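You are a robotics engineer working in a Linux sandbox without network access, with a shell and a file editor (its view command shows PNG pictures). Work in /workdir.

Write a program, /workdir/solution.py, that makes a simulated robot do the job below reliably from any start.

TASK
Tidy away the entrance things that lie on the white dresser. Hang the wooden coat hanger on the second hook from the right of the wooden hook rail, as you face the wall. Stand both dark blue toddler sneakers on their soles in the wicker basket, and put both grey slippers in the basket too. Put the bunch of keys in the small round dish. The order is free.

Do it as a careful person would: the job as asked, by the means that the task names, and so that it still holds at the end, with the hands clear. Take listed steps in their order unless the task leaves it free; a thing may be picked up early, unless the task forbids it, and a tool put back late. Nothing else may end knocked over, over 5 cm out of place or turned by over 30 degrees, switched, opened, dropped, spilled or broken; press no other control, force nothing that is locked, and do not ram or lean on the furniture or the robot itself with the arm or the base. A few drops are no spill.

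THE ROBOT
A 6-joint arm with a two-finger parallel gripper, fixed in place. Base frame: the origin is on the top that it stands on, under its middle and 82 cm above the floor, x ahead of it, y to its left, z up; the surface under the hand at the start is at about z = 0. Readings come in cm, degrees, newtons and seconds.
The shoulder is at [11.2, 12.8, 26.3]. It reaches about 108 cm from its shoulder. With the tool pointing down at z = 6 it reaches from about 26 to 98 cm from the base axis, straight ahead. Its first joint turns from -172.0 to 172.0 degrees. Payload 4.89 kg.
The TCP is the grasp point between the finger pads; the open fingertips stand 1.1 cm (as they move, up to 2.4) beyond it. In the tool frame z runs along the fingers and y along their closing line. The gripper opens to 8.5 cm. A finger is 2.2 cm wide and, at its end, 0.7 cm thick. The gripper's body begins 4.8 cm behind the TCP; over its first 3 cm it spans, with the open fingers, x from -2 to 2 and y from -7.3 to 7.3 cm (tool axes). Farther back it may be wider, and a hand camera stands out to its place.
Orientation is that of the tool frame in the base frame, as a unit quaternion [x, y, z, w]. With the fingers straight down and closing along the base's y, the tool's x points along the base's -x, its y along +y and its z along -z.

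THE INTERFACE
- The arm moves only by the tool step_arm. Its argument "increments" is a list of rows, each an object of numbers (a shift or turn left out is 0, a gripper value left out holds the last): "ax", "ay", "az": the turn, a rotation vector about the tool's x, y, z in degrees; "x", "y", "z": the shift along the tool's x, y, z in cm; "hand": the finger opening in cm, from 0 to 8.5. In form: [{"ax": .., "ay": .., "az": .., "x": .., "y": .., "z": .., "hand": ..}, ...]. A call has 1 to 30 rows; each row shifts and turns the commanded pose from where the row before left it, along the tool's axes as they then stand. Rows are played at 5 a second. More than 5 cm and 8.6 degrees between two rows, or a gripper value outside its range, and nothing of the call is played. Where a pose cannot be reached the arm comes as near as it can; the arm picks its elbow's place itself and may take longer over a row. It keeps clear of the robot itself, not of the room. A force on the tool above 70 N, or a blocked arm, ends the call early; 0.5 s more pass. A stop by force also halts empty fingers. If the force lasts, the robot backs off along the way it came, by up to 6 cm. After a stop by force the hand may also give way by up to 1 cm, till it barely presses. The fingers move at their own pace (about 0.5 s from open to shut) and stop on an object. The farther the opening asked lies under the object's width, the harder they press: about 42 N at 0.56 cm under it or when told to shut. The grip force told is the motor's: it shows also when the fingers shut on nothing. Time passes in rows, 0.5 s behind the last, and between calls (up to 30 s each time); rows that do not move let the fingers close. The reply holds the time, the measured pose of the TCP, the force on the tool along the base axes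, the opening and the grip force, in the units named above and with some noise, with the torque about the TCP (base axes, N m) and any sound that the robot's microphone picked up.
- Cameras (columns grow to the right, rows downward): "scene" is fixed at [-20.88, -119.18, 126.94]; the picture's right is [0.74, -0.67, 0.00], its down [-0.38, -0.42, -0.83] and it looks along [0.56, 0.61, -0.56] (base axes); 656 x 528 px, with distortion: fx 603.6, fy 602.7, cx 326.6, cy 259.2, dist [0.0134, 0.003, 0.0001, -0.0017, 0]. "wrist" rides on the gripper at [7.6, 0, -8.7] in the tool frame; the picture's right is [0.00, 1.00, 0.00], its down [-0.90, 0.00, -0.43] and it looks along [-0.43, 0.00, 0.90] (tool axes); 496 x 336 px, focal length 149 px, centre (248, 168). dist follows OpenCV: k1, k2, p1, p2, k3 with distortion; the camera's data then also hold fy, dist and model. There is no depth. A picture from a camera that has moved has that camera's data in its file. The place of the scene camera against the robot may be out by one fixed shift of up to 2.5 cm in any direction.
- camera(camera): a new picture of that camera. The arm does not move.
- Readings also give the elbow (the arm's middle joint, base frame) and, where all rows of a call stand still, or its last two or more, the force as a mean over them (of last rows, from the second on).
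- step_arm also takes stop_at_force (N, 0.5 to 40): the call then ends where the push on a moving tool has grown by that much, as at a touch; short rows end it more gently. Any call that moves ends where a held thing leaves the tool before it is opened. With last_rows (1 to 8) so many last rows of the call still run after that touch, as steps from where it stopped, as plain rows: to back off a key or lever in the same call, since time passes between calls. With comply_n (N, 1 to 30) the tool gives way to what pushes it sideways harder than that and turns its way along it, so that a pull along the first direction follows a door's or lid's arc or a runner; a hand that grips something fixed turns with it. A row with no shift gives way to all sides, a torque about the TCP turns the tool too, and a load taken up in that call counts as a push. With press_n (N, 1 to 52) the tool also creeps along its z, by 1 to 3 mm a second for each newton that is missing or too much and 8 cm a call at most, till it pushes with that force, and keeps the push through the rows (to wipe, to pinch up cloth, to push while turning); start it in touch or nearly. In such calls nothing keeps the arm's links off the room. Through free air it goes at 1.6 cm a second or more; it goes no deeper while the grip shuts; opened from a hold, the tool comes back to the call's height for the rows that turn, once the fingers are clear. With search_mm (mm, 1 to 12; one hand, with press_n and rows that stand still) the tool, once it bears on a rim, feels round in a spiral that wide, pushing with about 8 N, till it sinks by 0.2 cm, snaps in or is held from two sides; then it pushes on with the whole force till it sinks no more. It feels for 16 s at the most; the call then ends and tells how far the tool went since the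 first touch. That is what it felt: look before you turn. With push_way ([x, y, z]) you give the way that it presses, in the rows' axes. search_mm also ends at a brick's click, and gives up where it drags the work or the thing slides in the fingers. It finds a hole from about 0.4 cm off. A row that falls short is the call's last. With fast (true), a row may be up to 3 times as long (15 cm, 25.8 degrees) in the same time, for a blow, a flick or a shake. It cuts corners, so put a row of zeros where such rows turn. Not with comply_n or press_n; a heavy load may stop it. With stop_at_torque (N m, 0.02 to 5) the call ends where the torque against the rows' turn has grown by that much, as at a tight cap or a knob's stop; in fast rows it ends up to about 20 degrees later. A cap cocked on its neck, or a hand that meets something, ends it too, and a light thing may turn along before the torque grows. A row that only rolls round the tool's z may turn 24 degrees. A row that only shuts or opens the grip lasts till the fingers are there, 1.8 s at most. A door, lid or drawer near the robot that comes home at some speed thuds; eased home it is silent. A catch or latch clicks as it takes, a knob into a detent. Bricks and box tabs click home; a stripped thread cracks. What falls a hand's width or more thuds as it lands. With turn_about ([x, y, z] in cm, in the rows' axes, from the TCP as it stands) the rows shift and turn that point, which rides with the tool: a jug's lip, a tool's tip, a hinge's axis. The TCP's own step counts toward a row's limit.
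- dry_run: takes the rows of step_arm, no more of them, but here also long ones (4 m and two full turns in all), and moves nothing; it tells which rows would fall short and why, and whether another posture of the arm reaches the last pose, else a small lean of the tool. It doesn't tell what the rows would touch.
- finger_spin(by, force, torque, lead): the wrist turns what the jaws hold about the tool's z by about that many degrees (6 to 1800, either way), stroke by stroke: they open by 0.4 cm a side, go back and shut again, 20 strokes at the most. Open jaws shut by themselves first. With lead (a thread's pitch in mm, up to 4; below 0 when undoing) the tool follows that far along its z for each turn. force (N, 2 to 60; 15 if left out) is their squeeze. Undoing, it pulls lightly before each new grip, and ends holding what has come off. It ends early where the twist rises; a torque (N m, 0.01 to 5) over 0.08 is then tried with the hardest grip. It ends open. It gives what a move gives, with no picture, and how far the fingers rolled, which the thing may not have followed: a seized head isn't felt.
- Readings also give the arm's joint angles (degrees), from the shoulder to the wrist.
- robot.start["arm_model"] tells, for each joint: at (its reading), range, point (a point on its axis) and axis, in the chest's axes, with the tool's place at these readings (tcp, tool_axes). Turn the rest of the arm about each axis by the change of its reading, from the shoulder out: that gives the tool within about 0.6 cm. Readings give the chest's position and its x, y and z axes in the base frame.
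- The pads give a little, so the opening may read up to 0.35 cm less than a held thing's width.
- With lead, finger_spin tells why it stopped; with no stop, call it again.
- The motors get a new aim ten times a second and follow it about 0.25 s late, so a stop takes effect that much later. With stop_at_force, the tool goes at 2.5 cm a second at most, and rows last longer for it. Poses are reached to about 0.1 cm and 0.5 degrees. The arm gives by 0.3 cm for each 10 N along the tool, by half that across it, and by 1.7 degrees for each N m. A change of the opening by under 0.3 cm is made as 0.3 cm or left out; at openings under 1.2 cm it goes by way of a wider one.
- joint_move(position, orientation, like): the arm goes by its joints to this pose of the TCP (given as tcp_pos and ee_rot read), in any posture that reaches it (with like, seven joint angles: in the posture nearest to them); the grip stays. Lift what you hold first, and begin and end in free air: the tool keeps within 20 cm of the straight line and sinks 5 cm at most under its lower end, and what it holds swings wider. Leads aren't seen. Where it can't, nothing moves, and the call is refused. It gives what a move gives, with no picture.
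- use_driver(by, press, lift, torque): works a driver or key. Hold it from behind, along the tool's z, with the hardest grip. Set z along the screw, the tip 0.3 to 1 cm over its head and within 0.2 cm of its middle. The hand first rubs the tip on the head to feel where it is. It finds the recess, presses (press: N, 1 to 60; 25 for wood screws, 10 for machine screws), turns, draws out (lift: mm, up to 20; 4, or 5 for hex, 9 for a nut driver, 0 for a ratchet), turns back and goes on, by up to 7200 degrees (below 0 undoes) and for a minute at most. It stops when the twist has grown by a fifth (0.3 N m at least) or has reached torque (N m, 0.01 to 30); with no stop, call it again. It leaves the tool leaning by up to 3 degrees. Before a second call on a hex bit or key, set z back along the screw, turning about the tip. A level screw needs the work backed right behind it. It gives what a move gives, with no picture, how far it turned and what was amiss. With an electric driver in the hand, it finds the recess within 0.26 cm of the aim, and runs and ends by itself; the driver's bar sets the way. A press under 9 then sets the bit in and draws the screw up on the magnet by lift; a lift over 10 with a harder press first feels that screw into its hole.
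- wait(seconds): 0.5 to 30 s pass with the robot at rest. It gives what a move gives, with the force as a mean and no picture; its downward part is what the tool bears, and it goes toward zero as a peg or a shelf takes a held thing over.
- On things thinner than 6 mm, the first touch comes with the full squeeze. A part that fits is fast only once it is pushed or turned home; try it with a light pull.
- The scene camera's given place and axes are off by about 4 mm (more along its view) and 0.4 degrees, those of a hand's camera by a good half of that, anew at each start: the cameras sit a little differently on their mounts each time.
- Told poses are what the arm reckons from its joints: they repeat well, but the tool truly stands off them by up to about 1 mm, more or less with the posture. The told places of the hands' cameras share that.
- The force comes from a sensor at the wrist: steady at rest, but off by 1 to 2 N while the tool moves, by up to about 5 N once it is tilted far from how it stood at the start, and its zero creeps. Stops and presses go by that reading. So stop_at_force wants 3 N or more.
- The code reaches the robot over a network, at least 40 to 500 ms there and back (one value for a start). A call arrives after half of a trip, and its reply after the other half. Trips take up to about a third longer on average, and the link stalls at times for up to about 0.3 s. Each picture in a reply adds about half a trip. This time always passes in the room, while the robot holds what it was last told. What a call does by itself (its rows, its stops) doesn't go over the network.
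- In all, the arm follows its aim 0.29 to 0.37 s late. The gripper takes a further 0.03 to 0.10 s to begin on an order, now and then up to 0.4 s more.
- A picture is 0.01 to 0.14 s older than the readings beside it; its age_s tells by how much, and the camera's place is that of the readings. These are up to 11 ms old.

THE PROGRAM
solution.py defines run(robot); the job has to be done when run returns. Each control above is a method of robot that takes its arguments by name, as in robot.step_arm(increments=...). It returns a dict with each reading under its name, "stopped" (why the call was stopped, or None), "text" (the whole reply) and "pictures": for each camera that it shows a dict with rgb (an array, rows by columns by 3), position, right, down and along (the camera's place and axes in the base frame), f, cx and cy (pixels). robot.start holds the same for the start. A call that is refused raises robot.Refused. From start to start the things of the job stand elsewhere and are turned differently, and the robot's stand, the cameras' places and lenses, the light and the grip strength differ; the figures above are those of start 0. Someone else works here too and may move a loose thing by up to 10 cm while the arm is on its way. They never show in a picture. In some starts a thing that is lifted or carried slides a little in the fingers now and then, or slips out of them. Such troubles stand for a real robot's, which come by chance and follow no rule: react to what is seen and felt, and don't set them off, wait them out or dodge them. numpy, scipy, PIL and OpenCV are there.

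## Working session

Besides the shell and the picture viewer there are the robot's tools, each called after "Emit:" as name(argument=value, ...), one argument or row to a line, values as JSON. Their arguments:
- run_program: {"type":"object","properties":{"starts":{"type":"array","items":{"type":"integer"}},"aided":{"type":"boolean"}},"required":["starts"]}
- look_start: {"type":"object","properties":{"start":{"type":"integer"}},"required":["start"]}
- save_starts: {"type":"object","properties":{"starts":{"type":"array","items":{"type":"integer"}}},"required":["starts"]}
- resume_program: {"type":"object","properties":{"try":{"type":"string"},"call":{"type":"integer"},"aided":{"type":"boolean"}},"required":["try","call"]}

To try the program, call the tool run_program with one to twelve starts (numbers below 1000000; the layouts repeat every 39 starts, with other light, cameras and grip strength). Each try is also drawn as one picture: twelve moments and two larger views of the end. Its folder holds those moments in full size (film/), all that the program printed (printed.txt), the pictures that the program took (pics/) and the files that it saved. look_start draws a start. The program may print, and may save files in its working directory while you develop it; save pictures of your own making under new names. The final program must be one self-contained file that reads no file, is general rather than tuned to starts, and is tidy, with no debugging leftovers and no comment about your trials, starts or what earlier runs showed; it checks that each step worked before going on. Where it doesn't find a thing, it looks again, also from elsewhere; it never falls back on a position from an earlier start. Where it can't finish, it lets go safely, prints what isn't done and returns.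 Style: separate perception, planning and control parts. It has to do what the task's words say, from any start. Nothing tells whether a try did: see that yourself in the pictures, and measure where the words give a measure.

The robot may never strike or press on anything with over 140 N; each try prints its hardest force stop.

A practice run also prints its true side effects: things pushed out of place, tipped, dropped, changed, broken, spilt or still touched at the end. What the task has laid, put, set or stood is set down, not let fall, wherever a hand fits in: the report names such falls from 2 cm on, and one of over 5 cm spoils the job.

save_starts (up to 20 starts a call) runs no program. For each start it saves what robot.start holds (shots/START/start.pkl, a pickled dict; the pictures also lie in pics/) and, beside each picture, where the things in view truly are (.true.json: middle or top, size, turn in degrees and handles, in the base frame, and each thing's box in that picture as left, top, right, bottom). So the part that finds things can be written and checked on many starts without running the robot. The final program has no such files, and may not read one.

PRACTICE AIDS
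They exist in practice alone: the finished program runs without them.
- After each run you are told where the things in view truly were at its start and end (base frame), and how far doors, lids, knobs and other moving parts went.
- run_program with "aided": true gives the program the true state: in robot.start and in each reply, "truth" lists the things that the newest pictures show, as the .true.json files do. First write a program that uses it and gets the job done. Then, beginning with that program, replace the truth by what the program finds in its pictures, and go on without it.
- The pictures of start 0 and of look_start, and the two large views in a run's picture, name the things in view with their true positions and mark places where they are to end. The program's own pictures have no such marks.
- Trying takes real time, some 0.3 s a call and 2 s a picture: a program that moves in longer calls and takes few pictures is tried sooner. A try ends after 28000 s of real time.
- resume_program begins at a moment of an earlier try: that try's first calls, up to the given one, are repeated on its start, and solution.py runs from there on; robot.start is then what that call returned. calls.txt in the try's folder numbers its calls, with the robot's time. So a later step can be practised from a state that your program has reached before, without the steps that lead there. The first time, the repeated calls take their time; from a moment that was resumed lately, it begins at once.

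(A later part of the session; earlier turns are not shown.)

```bash
cd /workdir/dev; cat src/35_scene.py; cat sel.sh; cat sheet.py; cat common.py; cat hooks.py; cat shim.py
```

```text
# ---- What is known of the room ----------------------------------------------

@dataclass(eq=False)
class Thing:
    """One of the things of the job."""
    kinds: tuple
    sighting: Sighting = None
    done: bool = False
    handled: bool = False                    # it has been let go, and may lie in any way

    @property
    def name(self):
        return self.kinds[0].name

    @property
    def pose(self):
        return self.sighting.pose

    def expect_at(self, pose):
        self.sighting = replace(self.sighting, pose=pose)


class Scene:
    """Where everything is, kept up to date from views."""

    def __init__(self):
        self.wall = None
        self.basket, self.dish = Thing((BASKET,)), Thing((DISH,))
        self.hanger, self.keys = Thing((HANGER,)), Thing((KEYS, KEYS_OVERTURNED))
        self.sneakers = [Thing((SNEAKER,)) for _ in range(2)]
        self.slippers = [Thing((SLIPPER,)) for _ in range(2)]
        self.shoes = self.slippers + self.sneakers
        self.loose = [self.hanger, *self.sneakers, *self.slippers, self.dish, self.keys]
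        self.clutter = np.zeros((0, 4))
        self.mirages = []                    # sightings that a closer look has refuted
        self.first_views, self.first_sightings = [], []

    @property
    def hook(self):
        return self.wall @ Pose((HOOK_PLACES[-2], 0, 0))

    @property
    def dresser(self):
        return Box(self.wall, (-45, -80, 0), (80, -2, 0))

    @property
    def basket_floor(self):
        return Box(self.basket.pose, (*-BASKET_INSIDE, BASKET_FLOOR), (*BASKET_INSIDE, BASKET_FLOOR))

    def sightings(self, *without):
        return [thing.sighting for thing in self.loose if thing.sighting and thing not in without]

    def in_basket(self, sighting):
        middle = self.basket.pose.local(sighting.middle)
        return bool((np.abs(middle[:2]) < BASKET_INSIDE).all() and middle[2] < BASKET_HEIGHT - 2)

    def is_stowed(self, shoe):
        """Sneakers have to stand on their soles, and slippers must leave them room for that."""
        if not self.in_basket(shoe.sighting):
            return False
        if shoe in self.sneakers:
            return shoe.pose.tilt < 20
        aside = np.abs(self.basket.pose.local(shoe.sighting.balls[:, :3])[:, 0]).min() > 6.5
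        return aside or all(sneaker.done for sneaker in self.sneakers)

    def take_stock(self, views):
        """From views of the whole dresser, place all that is not known yet."""
        self.follow_basket(views)
        for thing in self.loose:
            if thing.sighting is None:
                thing.sighting = self.best_sighting(thing, views, self.dresser)
        known = [self.basket.sighting, *self.sightings()]
        self.clutter = find_clutter(views, self.dresser, [sighting.balls for sighting in known])
        if not self.first_views:
            self.first_views, self.first_sightings = views, known

    def is_background(self, sighting):
        """Whether the first views show the same there, though nothing of the job lay there."""
        if any(sighting.overlaps(first) for first in self.first_sightings):
            return False
        return judge(sighting.kind, self.first_views, sighting.pose).score > 0.6 * sighting.score

    def is_credible(self, thing, sighting):
        if not thing.handled:
            return sighting.convincing()
        if self.in_basket(sighting):         # nothing in there could be mistaken for it
            return sighting.convincing(0.7)
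        return sighting.convincing(0.9) and not self.is_background(sighting)

    def best_sighting(self, thing, views, area, guess=None):
        """The best credible sighting of a thing in an area, or None."""
        found = []
        if guess:
            found.append(refine(guess.kind, views, guess.pose, level_freedom(guess.pose, 0.6, 3)))
        if thing.handled:
            for kind in thing.kinds:
                found += [s for s in search(kind, views, area, kind.rests) if not self.in_basket(s)]
                if area.distance(self.basket.pose.p) < BASKET_OUTSIDE[0]:
                    found += filter(self.in_basket, search(kind, views, self.basket_floor, kind.rests))
        else:
            found += search(thing.kinds[0], views, area, count=6 if guess else 12)
        others = self.sightings(thing) + ([] if guess else self.mirages)
        taken = [s for s in others if s.kind in thing.kinds or not thing.handled and not guess]
        return next(iter(distinct([s for s in found if self.is_credible(thing, s)], taken)), None)

    def follow(self, thing, views, reach=16):
        """Find a thing near where it was.  True if it is there."""
        found = self.best_sighting(thing, views, around(thing.pose.p, reach), thing.sighting)
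        if found and thing.handled and thing in self.shoes:
            settled = refine(found.kind, views, found.pose, settling_freedom(found.pose), caution=0.02)
            found = settled if settled.score > found.score + 0.06 else found
        thing.sighting = found or thing.sighting
        return found is not None

    def confirm(self, thing, view):
        """Whether a close view shows a thing in its place, which it also corrects."""
        before = thing.sighting
        now = refine(before.kind, [view], before.pose, level_freedom(before.pose, 0.4, 3))
        shift, turn = before.pose.gap(now.pose)
        there = now.score > 0.7 * now.kind.convincing and shift < 1.2 and turn < 10
        if there:
            thing.sighting = now
        return there

    def confirm_basket(self, view):
        """Whether a view from just above the basket shows it in its place."""
        pose = self.basket.pose
        return refine(BASKET, [view], pose, level_freedom(pose, 0.4, 1), caution=0.03).score > 0.42

    def follow_basket(self, views):
        """Keep up with the basket, and with what is in it, if it has been moved."""
        before = self.basket.pose
        found = [refine(BASKET, views, before, level_freedom(before, 0.7, 1.5))]
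        if not found[0].convincing():
            found += search(BASKET, views, around(before.p, 14), count=4)
        now = max(found, key=lambda sighting: sighting.score * (sighting.seen > 0.6))
        if not now.convincing(0.9) or now.seen < 0.6:
            return
        if abs(wrap(now.pose.yaw - before.yaw)) > 90:
            now.pose = now.pose @ Pose(R=rot_z(180))
        if apart(now.pose.p, before.p) > 2:
            for shoe in self.shoes:
                if shoe.done:
                    shoe.expect_at(now.pose @ before.inverse() @ shoe.pose)
        self.basket.sighting = now

    def keys_are_in_dish(self, views):
        dish = self.dish.pose.p
        return any(s.convincing() and apart(s.pose.p, dish) < DISH_FLOOR_RADIUS
                   for kind in self.keys.kinds
                   for s in search(kind, views, around(dish, 4, DISH_FLOOR + 0.2), count=4))
#!/bin/bash
awk -v a=$2 -v b=$3 '{n=substr($1,2)+0; if(n>=a&&n<=b)print}' /workdir/runs/$1/log.txt | sed -E 's/ seen / s/; s/\([0-9.]+s\) //; s/ +/ /g; s/stopped in row [0-9]+: the force on the tool changed by as much as was asked; the commanded p[a-z]*/touch/; s/best_sighting</bs</; s/<work_on.*//; s/ open slide//; s/ slide None//' | grep -E "${4:-.}" | grep -vE "${5:-^$}" | cut -c1-${6:-160}
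import sys
from common import *
S=shots(sys.argv[1])
sel=sys.argv[2] if len(sys.argv)>2 else ':'
S=[c for c in S if c['cam']=='wrist']
if ',' in sel or sel.isdigit(): S=[c for c in S if c['call'] in eval('['+sel+']')]
elif '-' in sel and ':' not in sel: a,b=map(int,sel.split('-')); S=[c for c in S if a<=c['call']<=b]
else: S=eval('S['+sel+']')
k=float(sys.argv[3]) if len(sys.argv)>3 else 1
ims=[label(cv2.resize(gam(c['rgb'],.8),None,fx=k,fy=k,interpolation=cv2.INTER_AREA),c['tag'][:int(40*k)]) for c in S]
save('a',grid(ims,min(len(ims),int(4.01/k))))
import pickle, json, numpy as np, cv2
def load(s):
    d=pickle.load(open(f'/workdir/shots/{s}/start.pkl','rb'))
    t=json.load(open(f'/workdir/shots/{s}/pics/000_scene.true.json'))['things']
    return d,{x['name']:x for x in t}
def save(name,rgb):
    cv2.imwrite(f'/workdir/out/{name}.png',np.ascontiguousarray(rgb[...,::-1]) if rgb.ndim==3 else rgb)
def grid(ims,n):
    h=max(i.shape[0] for i in ims); w=max(i.shape[1] for i in ims)
    rows=(len(ims)+n-1)//n
    G=np.zeros((rows*h,n*w,3),np.uint8)
    for k,i in enumerate(ims):
        if i.ndim==2: i=np.dstack([i]*3)
        G[k//n*h:k//n*h+i.shape[0],k%n*w:k%n*w+i.shape[1]]=i
    return G
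def label(im,t):
    im=np.ascontiguousarray(im).copy()
    cv2.putText(im,str(t),(4,18),cv2.FONT_HERSHEY_SIMPLEX,0.6,(255,255,0),2); return im
def proj(c,P):
    P=np.asarray(P,float)-c['position']; z=P@c['along']; x=P@c['right']/z; y=P@c['down']/z
    if 'dist' in c:
        k1,k2,p1,p2,k3=c['dist']; r=x*x+y*y; g=1+k1*r+k2*r*r+k3*r**3
        x,y=x*g+2*p1*x*y+p2*(r+2*x*x),y*g+p1*(r+2*y*y)+2*p2*x*y
    return np.stack([c['cx']+c['f']*x,c['cy']+c.get('fy',c['f'])*y],-1),z
def ray(c,u,v):
    d=np.array(c['along'])+np.array(c['right'])*(u-c['cx'])/c['f']+np.array(c['down'])*(v-c['cy'])/c['f']; return d/np.linalg.norm(d)
def tri(obs):
    A=np.zeros((3,3)); b=np.zeros(3)
    for c,u,v in obs:
        d=ray(c,u,v); M=np.eye(3)-np.outer(d,d); A+=M; b+=M@c['position']
    p=np.linalg.solve(A,b); return p,[round(float(np.linalg.norm(np.cross(p-c['position'],ray(c,u,v)))),2) for c,u,v in obs]
def ortho(c,o,a,b,ar,br,res,ticks=None):
    A,B=np.meshgrid(np.arange(ar[0],ar[1],res),np.arange(br[1],br[0],-res))
    uv,z=proj(c,o+A[...,None]*a+B[...,None]*b); uv[z<=0]=-99
    im=cv2.remap(c['rgb'],(uv[...,0]-.5).astype(np.float32),(uv[...,1]-.5).astype(np.float32),cv2.INTER_CUBIC)
    if ticks:
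        ov=im.copy()
        for t in np.arange(np.ceil(ar[0]/ticks)*ticks,ar[1],ticks):
            x=int(round((t-ar[0])/res)); cv2.line(ov,(x,0),(x,im.shape[0]),(0,255,255),1); cv2.putText(im,'%g'%t,(x+2,12),0,.4,(255,255,0),1)
        for t in np.arange(np.ceil(br[0]/ticks)*ticks,br[1],ticks):
            y=int(round((br[1]-t)/res)); cv2.line(ov,(0,y),(im.shape[1],y),(0,255,255),1); cv2.putText(im,'%g'%t,(2,y-2),0,.4,(255,255,0),1)
        im=cv2.addWeighted(im,.8,ov,.2,0)
    return im
import glob
def pics(run,cam='wrist'):
    out=[]
    for f in sorted(glob.glob(f'/workdir/runs/{run}/pics/*_{cam}.json')):
        c={k:(np.array(v) if isinstance(v,list) else v) for k,v in json.load(open(f)).items()}
        c['rgb']=cv2.imread(f[:-5]+'.png')[...,::-1].copy(); c['file']=f; out.append(c)
    return out
gam=lambda im,g=.6:(255*(im/255.)**g).astype(np.uint8)
def shots(run):
    S=pickle.load(open(f'/workdir/runs/{run}/shots.pkl','rb'))
    for c in S:
        if c['rgb'].ndim!=3: c['rgb']=cv2.imdecode(c['rgb'],1)
        c['T']={x['name']:x for x in c['truth'] or []}
    import sol
    cam=lambda c: sol.Pose(c['position'],np.c_[c['right'],c['down'],c['along']])
    W=[c for c in S if c['cam']=='wrist']; rel=cam(W[0]).inverse()@tool(W[0])
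    for c in W:
        if c['tcp'] is None:
            t=cam(c)@rel; c['tcp']=t.p; c['quat']=sol.Rotation.from_matrix(t.R).as_quat(); g=c['tag']
            c['width']=(7.2 if ('kids' in g or 'todd' in g) and g.split()[1] in('hover','low','down') else 4.2 if g.split()[1] in('shut','lift','over','set','done') else 8.5)
    return S
RUNS=['007_start0','007_start1','007_start3','008_start2','008_start7','008_start17','008_start19','008_start26','008_start34']
def tp(T,n):
    import sol
    x=T[n]; p=x.get('centre',x.get('top'))
    if n=='fourth hook rail hook': return sol.Pose.flat(p[0],p[1],x['yaw'])@sol.Pose((-13.93,5.5,0))
    return sol.Pose.flat(p[0],p[1],x['yaw'],x['foot_top_z'][0] if 'foot_top_z' in x else 0)
def tool(c):
    import sol
    return sol.Pose(c['tcp'],sol.Rotation.from_quat(c['quat']).as_matrix())
def view(c):
    import sol
    if 'V' not in c:
        t=tool(c); q=sol.joints_for(t,10)
        c['V']=sol.View(c,sol.robot_balls(q,t,c['width']))
    return c['V']
def overlay(c,items,k=4,pad=14,box=None,g=.8):
    import sol
    V=view(c); pts=[]
    for kind,pose,col in items:
        for p in sol.probes_of(kind,V,pose):
            if p.outward is not None: pts+=[(uv,col) for uv in V.project(pose.world(p.points[p.weights>0]))]
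    a=np.array([p for p,_ in pts])
    if box is None: lo=np.clip(a.min(0)-pad,0,(480,320)).astype(int); hi=np.clip(a.max(0)+pad,lo+10,(496,336)).astype(int)
    else: lo,hi=np.array(box[:2]),np.array(box[2:])
    if k>20: k=k/max(hi-lo)
    im=gam(c['rgb'],g).copy(); im[V.free==0,0]=np.maximum(im[V.free==0,0],70)
    im=cv2.resize(im[lo[1]:hi[1],lo[0]:hi[0]],None,fx=k,fy=k,interpolation=cv2.INTER_CUBIC)
    for p,col in pts: cv2.circle(im,tuple(((p+.5-lo)*k*16).astype(int).tolist()),22,col,-1,cv2.LINE_AA,4)
    return im
import time as _time
_NAMES={'sneaker':['left toddler sneaker','right toddler sneaker'],'slipper':['left kids slipper','right kids slipper'],'keys':['bunch of keys'],'dish':['key dish'],'hanger':['wooden hanger'],'basket':['basket'],'rail':['fourth hook rail hook']}
def _err(s):
    if s is None: return 'None'
    out='%s %.2f seen %.1f at %s yaw %.0f tilt %.0f'%(s.kind.name,s.score,s.seen,s.pose.p.round(1),s.pose.yaw,s.pose.tilt)
    T=[_TRUTH[n] for n in _NAMES[s.kind.name] if n in _TRUTH]
    if T:
        mid={'sneaker':(0,0,3.6),'slipper':(0,0,2.2),'keys':(0,0,.35),'hanger':(0,0,.7),'rail':(13.93,-5.5,66.8)}.get(s.kind.name,(0,0,.8)); m=s.pose.world(mid)
        x=min(T,key=lambda x:np.linalg.norm(np.array(x.get('centre',x.get('top')))-m)); e=m-x.get('centre',x.get('top'))
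        out+=' | err %s %.0f ttilt %s'%(e.round(1),wrap(s.pose.yaw-x['yaw']) if s.kind.name!='dish' else 0,x.get('tilt'))
    return out
def _hook(name,fmt):
    f=globals()[name]
    def g(*a,**k):
        t=_time.process_time(); r=f(*a,**k); w=_where(); m=fmt(r,w,*a)
        if m: _log(name,m,'(%.1fs)'%(_time.process_time()-t),w)
        return r
    globals()[name]=g
def _tool(p):
    q=joints_for(p); return '%s q %s'%(p.p.round(1),None if q is None else q.round().astype(int))
_hook('refine',lambda r,w,*a: None if w.startswith(('search','scan')) else _err(r))
_hook('search',lambda r,w,*a: '; '.join([_err(s) for s in r[:1]]+['%.2f@%.0f,%.0f'%(s.score,*s.pose.p[:2]) for s in r[1:4]]))
_hook('find_rail',lambda r,w,*a:_err(r))
_hook('find_clutter',lambda r,w,*a:(np.save('clutter%d.npy'%_N[0],r),len(r))[1])
for _n in ('plan_shoe_grasp','plan_shoe_drop','plan_hanger_grasp','plan_keys_pinch','plan_keys_slide','plan_keys_drop'):
    _hook(_n,lambda r,w,*a: None if 'room' in w else 'None' if r is None else _tool(r.tool)+' tilt %.0f open %s slide %s'%(180-r.tool.tilt,getattr(r,'opening',''),getattr(r,'slide','')))
_hook('plan_route',lambda r,w,*a:'None %s %s'%(a[0].round(),a[1].round()) if r is None else None)
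_print=print
def print(*a,**k):
    _print(*a,**k)
    if 'file' not in k: _log('PRINT',*a)


# ---------------- practice only ----------------
import pickle as _pickle, sys as _sys
_SHOTS=[]; _TRUTH={}; _TAG=['']; _LOG=open('log.txt','w'); _N=[0]
def _log(*a): print('[%d]'%_N[0],*a,file=_LOG); _LOG.flush()
def _where(k=2):
    fr=_sys._getframe(k); names=[]
    while fr is not None and len(names)<9:
        if fr.f_code.co_name[0] not in '_<' and fr.f_code.co_name not in('picture','view','run'): names.append(fr.f_code.co_name)
        fr=fr.f_back
    return '<'.join(names[:4])
class _Spy:
    def __init__(s,r): s.r=r; s.start=r.start; s.Refused=r.Refused; s.last=r.start; s._keep(r.start,'start')
    def _keep(s,r,tag):
        if 'tcp_pos' in r: s.last=r
        for x in r.get('truth') or []: _TRUTH[x['name']]=x
        for cam,c in (r.get('pictures') or {}).items():
            l=s.last; c=dict(c); c['rgb']=cv2.imencode('.png',c['rgb'])[1]
            c.update(cam=cam,tag=tag,truth=r.get('truth'),tcp=l['tcp_pos'],quat=l['ee_rot'],width=l['gripper_width'],call=_N[0]); _SHOTS.append(c)
    def __getattr__(s,name):
        f=getattr(s.r,name)
        def g(**k):
            _N[0]+=1; r=f(**k); w=_where()
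            s._keep(r,'%d %s'%(_N[0],_TAG[0] or w))
            if r.get('stopped'): _log('STOP',r['stopped'][:90],w,np.round(r['tcp_pos'],1),np.round(r['contact_force'],1),np.round(r['joint angles']).astype(int))
            for l in r['text'].split('\n'):
                if name!='dry_run' and ('sound' in l or 'heard' in l or 'short' in l): _log(l[:150],w)
            return r
        return g
_run=run
def run(robot):
    try: _run(_Spy(robot))
    finally: _pickle.dump(_SHOTS,open('shots.pkl','wb'))
```

```bash
cd /workdir/dev; for s in 6 10; do echo == $s; grep -n -E "hang|PRINT" /workdir/runs/022_start$s/log.txt | grep -v 'fit<best' | sed -E 's/ seen / s/; s/\([0-9.]+s\) //; s/ +/ /g' | cut -c1-210 | head -32; done; ls /workdir/runs/022_start6 /workdir/runs/022_start6/film
```

```text
== 6
14:[20] search hanger 0.51 s0.8 at [94.7 48. 0. ] yaw -3 tilt 0 | err [-0.4 0.6 -0. ] 0 ttilt 0 best_sighting<take_stock<survey<tidy
40:[34] STOP stopped in row 16: the force on the tool changed by as much as was asked; the commanded po straight<move<set_down<stow_shoe [57.2 41.5 4.8] [-0.2 0. 1.1] [ 30 41 0 105 161 98 -60]
55:[46] PRINT Trouble: the fingers did not get round the slipper.
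81:[67] STOP stopped in row 15: the force on the tool changed by as much as was asked; the commanded po straight<move<set_down<stow_shoe [36.8 41.4 4.8] [ 0. 1.2 -0.1] [ 34 32 0 113 131 82 -59]
109:[88] STOP stopped in row 16: the force on the tool changed by as much as was asked; the commanded po straight<move<set_down<stow_shoe [43.5 40.7 5.4] [-0.3 -0.3 -0.5] [ 37 33 0 114 145 97 -50]
136:[108] STOP stopped in row 15: the force on the tool changed by as much as was asked; the commanded po straight<move<set_down<stow_shoe [51.1 41.6 5.1] [-0.1 0. 0.4] [ 29 38 0 102 136 88 -63]
142:[112] plan_hanger_grasp [88.6 46.7 2.7] q [ 21 73 42 135 87 172] tilt 20 open 6.3 slide None reach_for<pick<hang_hanger<work_on
143:[114] refine hanger 0.55 s1.0 at [95.4 47.4 0. ] yaw -3 tilt 0 | err [ 0.3 -0. -0. ] 0 ttilt 0 best_sighting<follow<reach_for<pick
144:[114] search hanger 0.55 s1.0 at [95.4 47.4 0. ] yaw -2 tilt 0 | err [ 0.3 -0. -0. ] 1 ttilt 0 best_sighting<follow<reach_for<pick
145:[116] refine hanger 0.49 s1.0 at [95.3 47.3 0. ] yaw -2 tilt 0 | err [ 0.2 -0.1 -0. ] 1 ttilt 0 confirm<reach_for<pick<hang_hanger
146:[118] refine hanger 0.41 s0.9 at [95.6 47.4 0. ] yaw -2 tilt 0 | err [ 0.5 0. -0. ] 1 ttilt 0 confirm<pick<hang_hanger<work_on
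147:[121] refine hanger 0.42 s0.9 at [96.6 47.8 14.2] yaw -4 tilt 14 | err [ 1.4 0.3 -1.1] -6 ttilt 2 fit<refine_held<see_load<pick
152:[125] refine hanger 0.48 s0.9 at [54. 39.3 50.1] yaw 3 tilt 58 | err [1.4 1.4 0.3] 5 ttilt 73 fit<refine_held<see_load<hang_hanger
157:[127] refine hanger 0.47 s0.9 at [54.4 40.9 62.2] yaw -2 tilt 65 | err [1.9 1.4 0.3] 2 ttilt 79 fit<refine_held<see_load<hang_hanger
162:[135] heard: thud release<let_go<hang_hanger<work_on
163:[141] refine hanger 0.04 s0.8 at [53.7 54.8 55.2] yaw -7 tilt 84 | err [ 3.2 9.2 41.6] 101 ttilt 180 best<find_hanging<check_hanger<inspect
164:[141] refine hanger 0.05 s0.8 at [54.2 55.4 55.4] yaw 112 tilt 82 | err [ 4.4 10.7 41.8] -140 ttilt 180 best<find_hanging<check_hanger<inspect
165:[143] refine hanger 0.05 s0.8 at [53.4 57.1 54.8] yaw 14 tilt 82 | err [ 3.2 11.5 41.2] 122 ttilt 180 best<find_hanging<check_hanger<inspect
166:[143] refine hanger 0.05 s0.8 at [55. 55.9 54.7] yaw -150 tilt 95 | err [ 4.2 11.6 41. ] -42 ttilt 180 best<find_hanging<check_hanger<inspect
167:[145] refine hanger 0.04 s1.0 at [55.4 56.1 55.1] yaw -30 tilt 87 | err [ 4.6 10.6 41.4] 78 ttilt 180 best<find_hanging<check_hanger<inspect
168:[145] refine hanger 0.04 s1.0 at [53. 55.2 55.6] yaw 150 tilt 97 | err [ 2.9 10.9 41.8] -102 ttilt 180 best<find_hanging<check_hanger<inspect
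169:[147] refine hanger 0.00 s0.0 at [54.2 54. 55.7] yaw -0 tilt 76 | err [ 3.8 8.4 42.2] 108 ttilt 180 best_sighting<follow<find<check_hanger
170:[147] search hanger 0.43 s0.9 at [40.3 49.1 0. ] yaw 69 tilt 0 | err [-10.1 4.2 -13. ] 177 ttilt 180 best_sighting<follow<find<check_hanger
171:[147] search hanger 0.44 s0.9 at [38.2 44. 2.2] yaw -106 tilt 180 | err [-12.2 -0.9 -12.2] 2 ttilt 180 best_sighting<follow<find<check_hanger
172:[153] refine rail 0.32 s1.0 at [39.7 58.5 0.3] yaw -0 tilt 0 | err [-0.4 -1.4 0.3] -0 ttilt None best<measure_wall<measure_hook<hang_hanger
173:[153] refine rail 0.45 s1.0 at [40.3 59.4 0.4] yaw -0 tilt 0 | err [ 0.2 -0.6 0.4] -0 ttilt None best<measure_wall<measure_hook<hang_hanger
174:[153] refine rail 0.51 s1.0 at [40.1 59.8 0.4] yaw 0 tilt 0 | err [ 0.1 -0.1 0.4] 0 ttilt None best<measure_wall<measure_hook<hang_hanger
175:[153] refine rail 0.51 s1.0 at [40.1 59.8 0.4] yaw 0 tilt 0 | err [ 0. -0.1 0.4] 0 ttilt None best<measure_wall<measure_hook<hang_hanger
176:[153] refine rail 0.51 s1.0 at [40.1 59.8 0.4] yaw 0 tilt 0 | err [ 0.1 -0.1 0.4] 0 ttilt None best<measure_wall<measure_hook<hang_hanger
177:[153] refine rail 0.50 s1.0 at [40.1 59.9 0.4] yaw 0 tilt 0 | err [ 0. -0. 0.4] 0 ttilt None best<measure_wall<measure_hook<hang_hanger
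178:[153] refine rail 0.42 s1.0 at [39.4 60.9 0.1] yaw 1 tilt 0 | err [-0.5 1.2 0.1] 1 ttilt None best<measure_wall<measure_hook<hang_hanger
179:[153] plan_hanger_grasp None reach_for<pick<hang_hanger<work_on
== 10
14:[20] search hanger 0.46 s1.0 at [106. -33.6 0. ] yaw -45 tilt 0 | err [ 0.8 -0.1 -0. ] 0 ttilt 0 best_sighting<take_stock<survey<tidy
40:[34] STOP stopped in row 16: the force on the tool changed by as much as was asked; the commanded po straight<move<set_down<stow_shoe [ 81.5 -20. 4.8] [-0.8 0. 2.4] [-23 52 0 82 148 96 113]
68:[54] STOP stopped in row 16: the force on the tool changed by as much as was asked; the commanded po straight<move<set_down<stow_shoe [69.9 -3. 4.6] [ 0.1 0.2 -0.3] [-22 43 0 92 121 71 -68]
96:[74] STOP stopped in row 15: the force on the tool changed by as much as was asked; the commanded po straight<move<set_down<stow_shoe [74.1 -7.5 4.9] [-0.1 -0.5 0.8] [-22 43 0 97 144 79 -68]
120:[92] STOP stopped in row 15: the force on the tool changed by as much as was asked; the commanded po straight<move<set_down<stow_shoe [ 79.3 -13.5 5.3] [0.3 0.2 0.1] [-23 49 0 82 133 84 -67]
126:[96] plan_hanger_grasp [ 99.4 -30.2 2.7] q [-27 81 26 126 85 167] tilt 20 open 6.3 slide None reach_for<pick<hang_hanger<work_on
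127:[98] refine hanger 0.60 s1.0 at [105.8 -33.4 0. ] yaw -45 tilt 0 | err [ 0.6 0.1 -0. ] 0 ttilt 0 best_sighting<follow<reach_for<pick
128:[98] search hanger 0.59 s1.0 at [105.7 -33.4 0. ] yaw -45 tilt 0 | err [ 0.5 0.1 -0. ] 0 ttilt 0 best_sighting<follow<reach_for<pick
129:[100] refine hanger 0.49 s1.0 at [105.8 -33.5 0. ] yaw -45 tilt 0 | err [ 0.6 -0. -0. ] 0 ttilt 0 confirm<reach_for<pick<hang_hanger
130:[102] refine hanger 0.44 s0.9 at [106. -33.6 0. ] yaw -44 tilt 0 | err [ 0.8 -0.1 -0. ] 1 ttilt 0 confirm<pick<hang_hanger<work_on
131:[105] refine hanger 0.47 s0.9 at [106.1 -33.6 14.2] yaw -42 tilt 9 | err [ 0.9 0.1 -1.1] 2 ttilt 2 fit<refine_held<see_load<pick
136:[108] refine hanger 0.48 s0.9 at [ 80. -17.8 50.1] yaw -43 tilt 64 | err [1.4 0.5 0.3] 0 ttilt 72 fit<refine_held<see_load<hang_hanger
141:[110] refine hanger 0.46 s0.9 at [ 82. -16.4 61.7] yaw -44 tilt 61 | err [ 2.2 0.4 -0.1] 1 ttilt 73 fit<refine_held<see_load<hang_hanger
146:[118] heard: thud release<let_go<hang_hanger<work_on
147:[124] refine hanger 0.04 s0.8 at [89.7 -7.6 56.2] yaw -46 tilt 82 | err [ 4.4 -2.2 40.9] 120 ttilt 74 best<find_hanging<check_hanger<inspect
148:[124] refine hanger 0.04 s0.8 at [91.6 -8.2 55. ] yaw 154 tilt 103 | err [ 7.1 -1.8 39.5] -40 ttilt 74 best<find_hanging<check_hanger<inspect
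149:[126] refine hanger 0.06 s0.8 at [89.7 -4.9 54.5] yaw -46 tilt 84 | err [ 4.4 0.4 39.2] 120 ttilt 74 best<find_hanging<check_hanger<inspect
150:[126] refine hanger 0.06 s0.7 at [88.5 -6.8 54.5] yaw 170 tilt 92 | err [ 3.8 -0.3 39. ] -24 ttilt 74 best<find_hanging<check_hanger<inspect
151:[128] refine hanger 0.03 s1.0 at [91.4 -4.1 55.8] yaw -47 tilt 89 | err [ 6.1 1.2 40.4] 119 ttilt 74 best<find_hanging<check_hanger<inspect
152:[128] refine hanger 0.03 s1.0 at [92. -5.1 55.6] yaw 110 tilt 94 | err [ 7.9 1. 40.2] -84 ttilt 74 best<find_hanging<check_hanger<inspect
153:[130] refine hanger 0.00 s0.0 at [90.4 -7.1 55.7] yaw -45 tilt 76 | err [ 5.1 -1.8 40.4] 121 ttilt 74 best_sighting<follow<find<check_hanger
154:[130] search hanger 0.50 s0.5 at [79.4 -0.3 0. ] yaw -170 tilt 0 | err [ -5.4 5.5 -14.7] -4 ttilt 74 best_sighting<follow<find<check_hanger
155:[130] search hanger 0.51 s0.5 at [79.4 -0.8 0.8] yaw -170 tilt 0 | err [ -5.4 5. -13.9] -4 ttilt 74 best_sighting<follow<find<check_hanger
156:[136] refine rail 0.39 s1.0 at [84.1 6.5 0.6] yaw -43 tilt 0 | err [-0.3 -0.2 0.6] 2 ttilt None best<measure_wall<measure_hook<hang_hanger
157:[136] refine rail 0.50 s1.0 at [84.7 7. 0.5] yaw -45 tilt 0 | err [-0.1 0. 0.5] 0 ttilt None best<measure_wall<measure_hook<hang_hanger
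158:[136] refine rail 0.55 s1.0 at [84.9 7.2 0.5] yaw -45 tilt 0 | err [0.1 0.3 0.5] 0 ttilt None best<measure_wall<measure_hook<hang_hanger
159:[136] refine rail 0.55 s1.0 at [84.9 7.2 0.5] yaw -45 tilt 0 | err [0.1 0.3 0.5] 0 ttilt None best<measure_wall<measure_hook<hang_hanger
160:[136] refine rail 0.55 s1.0 at [84.9 7.2 0.5] yaw -45 tilt 0 | err [0.1 0.3 0.5] 0 ttilt None best<measure_wall<measure_hook<hang_hanger
161:[136] refine rail 0.54 s1.0 at [85. 7.4 0.4] yaw -45 tilt 0 | err [0.3 0.5 0.4] 0 ttilt None best<measure_wall<measure_hook<hang_hanger
162:[136] refine rail 0.47 s1.0 at [85.1 7.7 0.3] yaw -44 tilt 0 | err [0.4 0.9 0.3] 1 ttilt None best<measure_wall<measure_hook<hang_hanger
163:[136] plan_hanger_grasp None reach_for<pick<hang_hanger<work_on
164:[136] PRINT Trouble: no way to take the hanger.
/workdir/runs/022_start6:
calls.txt
clutter20.npy
film
film.png
log.txt
pics
printed.txt
shots.pkl
solution.py

/workdir/runs/022_start6/film:
00_0s.png
01_52s.png
02_78s.png
03_124s.png
04_184s.png
05_234s.png
06_334s.png
07_422s.png
08_593s.png
09_823s.png
10_920s.png
11_1072s.png
```

```bash
cd /workdir/dev; cat t22.py; for s in 6 10 17 9 14; do echo == $s; python3 t22.py 022_start$s 2>&1 | tail -8; done; grep -E "rail" /workdir/runs/022_start6/log.txt | head -12 | cut -c1-170
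```

```text
import sys,glob
from common import *
for d in sorted(sum([glob.glob(f'/workdir/runs/{p}*') for p in sys.argv[1:]],[])):
    run=d.split('/')[-1]; out=[]
    for c in shots(run):
        if c['cam']!='wrist' or c['width']>6.0 or not c['T']: continue
        t=tool(c); L=[(np.linalg.norm(t.local(x['centre'])),n,x) for n,x in c['T'].items() if 'centre' in x and any(k in n for k in('slipper','sneaker','hanger'))]
        if not L: continue
        dd,n,x=min(L,key=lambda a:a[0])
        if dd>12 or t.p[2]<9: continue
        out.append('%s%d %s w%.1f %s t%s/%d'%('\n  ' if 'pick<' in c['tag'] else '| ',c['call'],n.split()[-1][:4],c['width'],t.local(x['centre']).round(1),x.get('tilt'),180-t.tilt))
    print(run,' '.join(out))
== 6
022_start6 
  29 slip w2.5 [ 1.3 -0.2  1.7] t0/0 | 31 slip w2.5 [ 1.3 -0.2  1.6] t16/16 | 37 slip w5.4 [1.3 0.7 6.4] t0/16 
  62 slip w2.5 [1.3 0.2 1.5] t1/0 | 64 slip w2.4 [1.1 0.2 1.5] t17/16 | 70 slip w5.4 [ 1.1 -0.5  6.3] t0/16 
  83 snea w4.3 [ 1.3 -0.2  0.4] t0/0 | 85 snea w4.2 [ 1.4 -0.2  0.4] t0/0 
  103 snea w4.3 [1.4 0.4 0.5] t0/0 | 105 snea w4.3 [1.5 0.3 0.6] t4/4 
  121 hang w3.4 [4.9 1.6 4.4] t2/20 | 125 hang w3.4 [4.8 1.8 4.7] t73/88 | 127 hang w3.4 [4.8 1.8 4.8] t79/93
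== 10
022_start10 
  29 slip w2.7 [1.2 0.1 1.4] t1/0 | 31 slip w2.7 [1.2 0.2 1.4] t17/16 | 37 slip w5.4 [ 1.2 -0.6  6.2] t0/16 
  49 slip w2.5 [ 1.7 -0.3  1.1] t0/11 | 51 slip w2.5 [ 1.7 -0.2  1. ] t20/23 | 57 slip w5.4 [ 2.7 -1.2  5.7] t0/23 
  69 snea w4.3 [ 1.6 -0.2  0.1] t0/12 | 71 snea w4.3 [ 1.7 -0.2  0.2] t1/12 
  87 snea w4.4 [1.4 0.3 0.4] t0/0 | 89 snea w4.4 [1.5 0.3 0.5] t0/0 
  105 hang w3.4 [5.4 1.9 4.5] t2/20 | 108 hang w3.4 [5.4 2.  4.5] t72/83 | 110 hang w3.4 [5.4 2.  4.5] t73/85
== 17
022_start17 
  29 slip w2.6 [ 1.5 -0.3  1.6] t1/0 | 31 slip w2.6 [ 1.5 -0.2  1.5] t17/16 | 37 slip w5.4 [ 1.5 -0.9  6.1] t0/16 
  49 slip w2.6 [1.6 0.3 1.4] t2/8 | 51 slip w2.6 [1.5 0.3 1.5] t14/20 | 57 slip w5.5 [1.5 1.3 5.9] t0/19 
  69 snea w4.3 [1.8 0.2 0.6] t0/0 | 71 snea w4.3 [1.8 0.3 0.5] t6/6 
  87 snea w4.3 [ 1.6 -0.2  0.7] t0/0 | 89 snea w4.3 [ 1.5 -0.1  0.6] t0/0 
  107 hang w3.3 [3.2 2.1 9.3] t48/15 | 111 hang w3.3 [3.2 1.9 9.4] t62/99 | 113 hang w3.3 [3.2 1.9 9.4] t67/105
== 9
022_start9 
  29 slip w2.3 [ 1.2 -0.2  1.7] t2/0 | 31 slip w2.3 [ 1.1 -0.2  1.7] t18/16 | 37 slip w5.3 [1.1 0.5 6.5] t0/16 
  49 slip w2.4 [1.5 0.2 1.7] t0/0 | 51 slip w2.4 [1.5 0.2 1.6] t15/16 | 57 slip w5.4 [1.5 0.9 6.3] t0/16 
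  69 snea w4.2 [1.7 0.3 0.9] t0/11 | 71 snea w4.2 [1.7 0.3 0.9] t0/12 
  89 snea w4.2 [ 1.8 -0.2  0.7] t0/0 | 91 snea w4.2 [ 1.8 -0.2  0.7] t0/0 
  107 hang w3.4 [4.8 1.7 4.6] t6/20 | 111 hang w3.3 [4.8 1.8 4.7] t62/80 | 113 hang w3.3 [4.7 1.7 4.7] t63/81
== 14
022_start14 
  29 slip w2.4 [1.2 0.2 1.6] t0/0 | 31 slip w2.4 [1.2 0.2 1.6] t20/19 | 37 slip w5.4 [1.2 1.1 6.2] t0/20 
  50 slip w2.3 [ 1.1 -0.3  1.5] t1/0 | 52 slip w2.3 [ 1.1 -0.4  1.6] t17/15 | 58 slip w5.4 [1.  0.3 6.4] t0/15 
  70 snea w4.2 [ 1.4 -0.2  0.5] t0/0 | 72 snea w4.2 [ 1.2 -0.2  0.5] t0/0 
  88 snea w4.4 [1.3 0.3 0.4] t0/0 | 90 snea w4.4 [1.3 0.2 0.4] t1/0 
  133 hang w3.4 [4.6 1.6 4.2] t0/20 | 137 hang w3.3 [4.3 1.6 4.7] t58/74 | 139 hang w3.3 [4.3 1.6 4.7] t63/79
[6] refine rail 0.48 seen 1.0 at [39.6 61.3  0. ] yaw 2 tilt 0 | err [-0.3  2.   0. ] 2 ttilt None (0.1s) best<find_rail<g<find_wall
[6] refine rail 0.48 seen 1.0 at [39.6 61.4  0. ] yaw 2 tilt 0 | err [-0.3  2.  -0. ] 2 ttilt None (0.1s) best<find_rail<g<find_wall
[6] refine rail 0.36 seen 0.9 at [11.8 60.1  0. ] yaw 3 tilt 0 | err [-28.    0.9  -0. ] 3 ttilt None (0.1s) best<find_rail<g<find_wall
[6] find_rail rail 0.48 seen 1.0 at [39.6 61.3  0. ] yaw 2 tilt 0 | err [-0.3  2.   0. ] 2 ttilt None (0.4s) find_wall<tidy
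[8] refine rail 0.41 seen 1.0 at [39.8 59.6 -0.1] yaw 1 tilt 0 | err [-0.2 -0.2 -0.1] 1 ttilt None (0.3s) best<measure_wall<measure_hook<find_wall
[8] refine rail 0.48 seen 1.0 at [40.  59.9  0.5] yaw 1 tilt 0 | err [0.  0.1 0.5] 1 ttilt None (0.3s) best<measure_wall<measure_hook<find_wall
[8] refine rail 0.48 seen 1.0 at [40.  59.9  0.5] yaw 1 tilt 0 | err [0.  0.2 0.5] 1 ttilt None (0.3s) best<measure_wall<measure_hook<find_wall
[8] refine rail 0.46 seen 1.0 at [40.1 60.1  0.4] yaw 1 tilt 0 | err [0.1 0.5 0.4] 1 ttilt None (0.3s) best<measure_wall<measure_hook<find_wall
[8] refine rail 0.44 seen 1.0 at [40.1 60.5  0.3] yaw 2 tilt 0 | err [0.2 1.1 0.3] 2 ttilt None (0.3s) best<measure_wall<measure_hook<find_wall
[8] refine rail 0.41 seen 1.0 at [39.2 61.6 -0. ] yaw 2 tilt 0 | err [-0.7  2.2 -0. ] 2 ttilt None (0.3s) best<measure_wall<measure_hook<find_wall
[8] refine rail 0.36 seen 1.0 at [39.7 62.2 -0. ] yaw 2 tilt 0 | err [-0.2  2.8 -0. ] 2 ttilt None (0.3s) best<measure_wall<measure_hook<find_wall
[153] refine rail 0.32 seen 1.0 at [39.7 58.5  0.3] yaw -0 tilt 0 | err [-0.4 -1.4  0.3] -0 ttilt None (0.4s) best<measure_wall<measure_hook<hang_hanger
```

```bash
cd /workdir/dev; python3 sheet.py 022_start6 121,125,127,141 2; sed -n 120,142p /workdir/runs/022_start6/calls.txt | cut -c1-200
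```

```text
120 258.7 s step_arm
121 258.8 s camera
122 265.2 s step_arm
123 271.0 s step_arm
124 276.3 s step_arm
125 276.4 s camera
126 279.1 s step_arm
127 279.1 s camera
128 281.5 s step_arm
129 284.0 s step_arm
130 286.1 s step_arm
131 288.2 s step_arm
132 290.3 s step_arm
133 292.6 s step_arm
134 295.7 s step_arm
135 296.8 s step_arm
136 297.9 s step_arm
137 299.8 s step_arm
138 301.3 s step_arm
139 303.4 s step_arm
140 307.9 s step_arm
141 307.9 s camera
142 310.4 s step_arm
```

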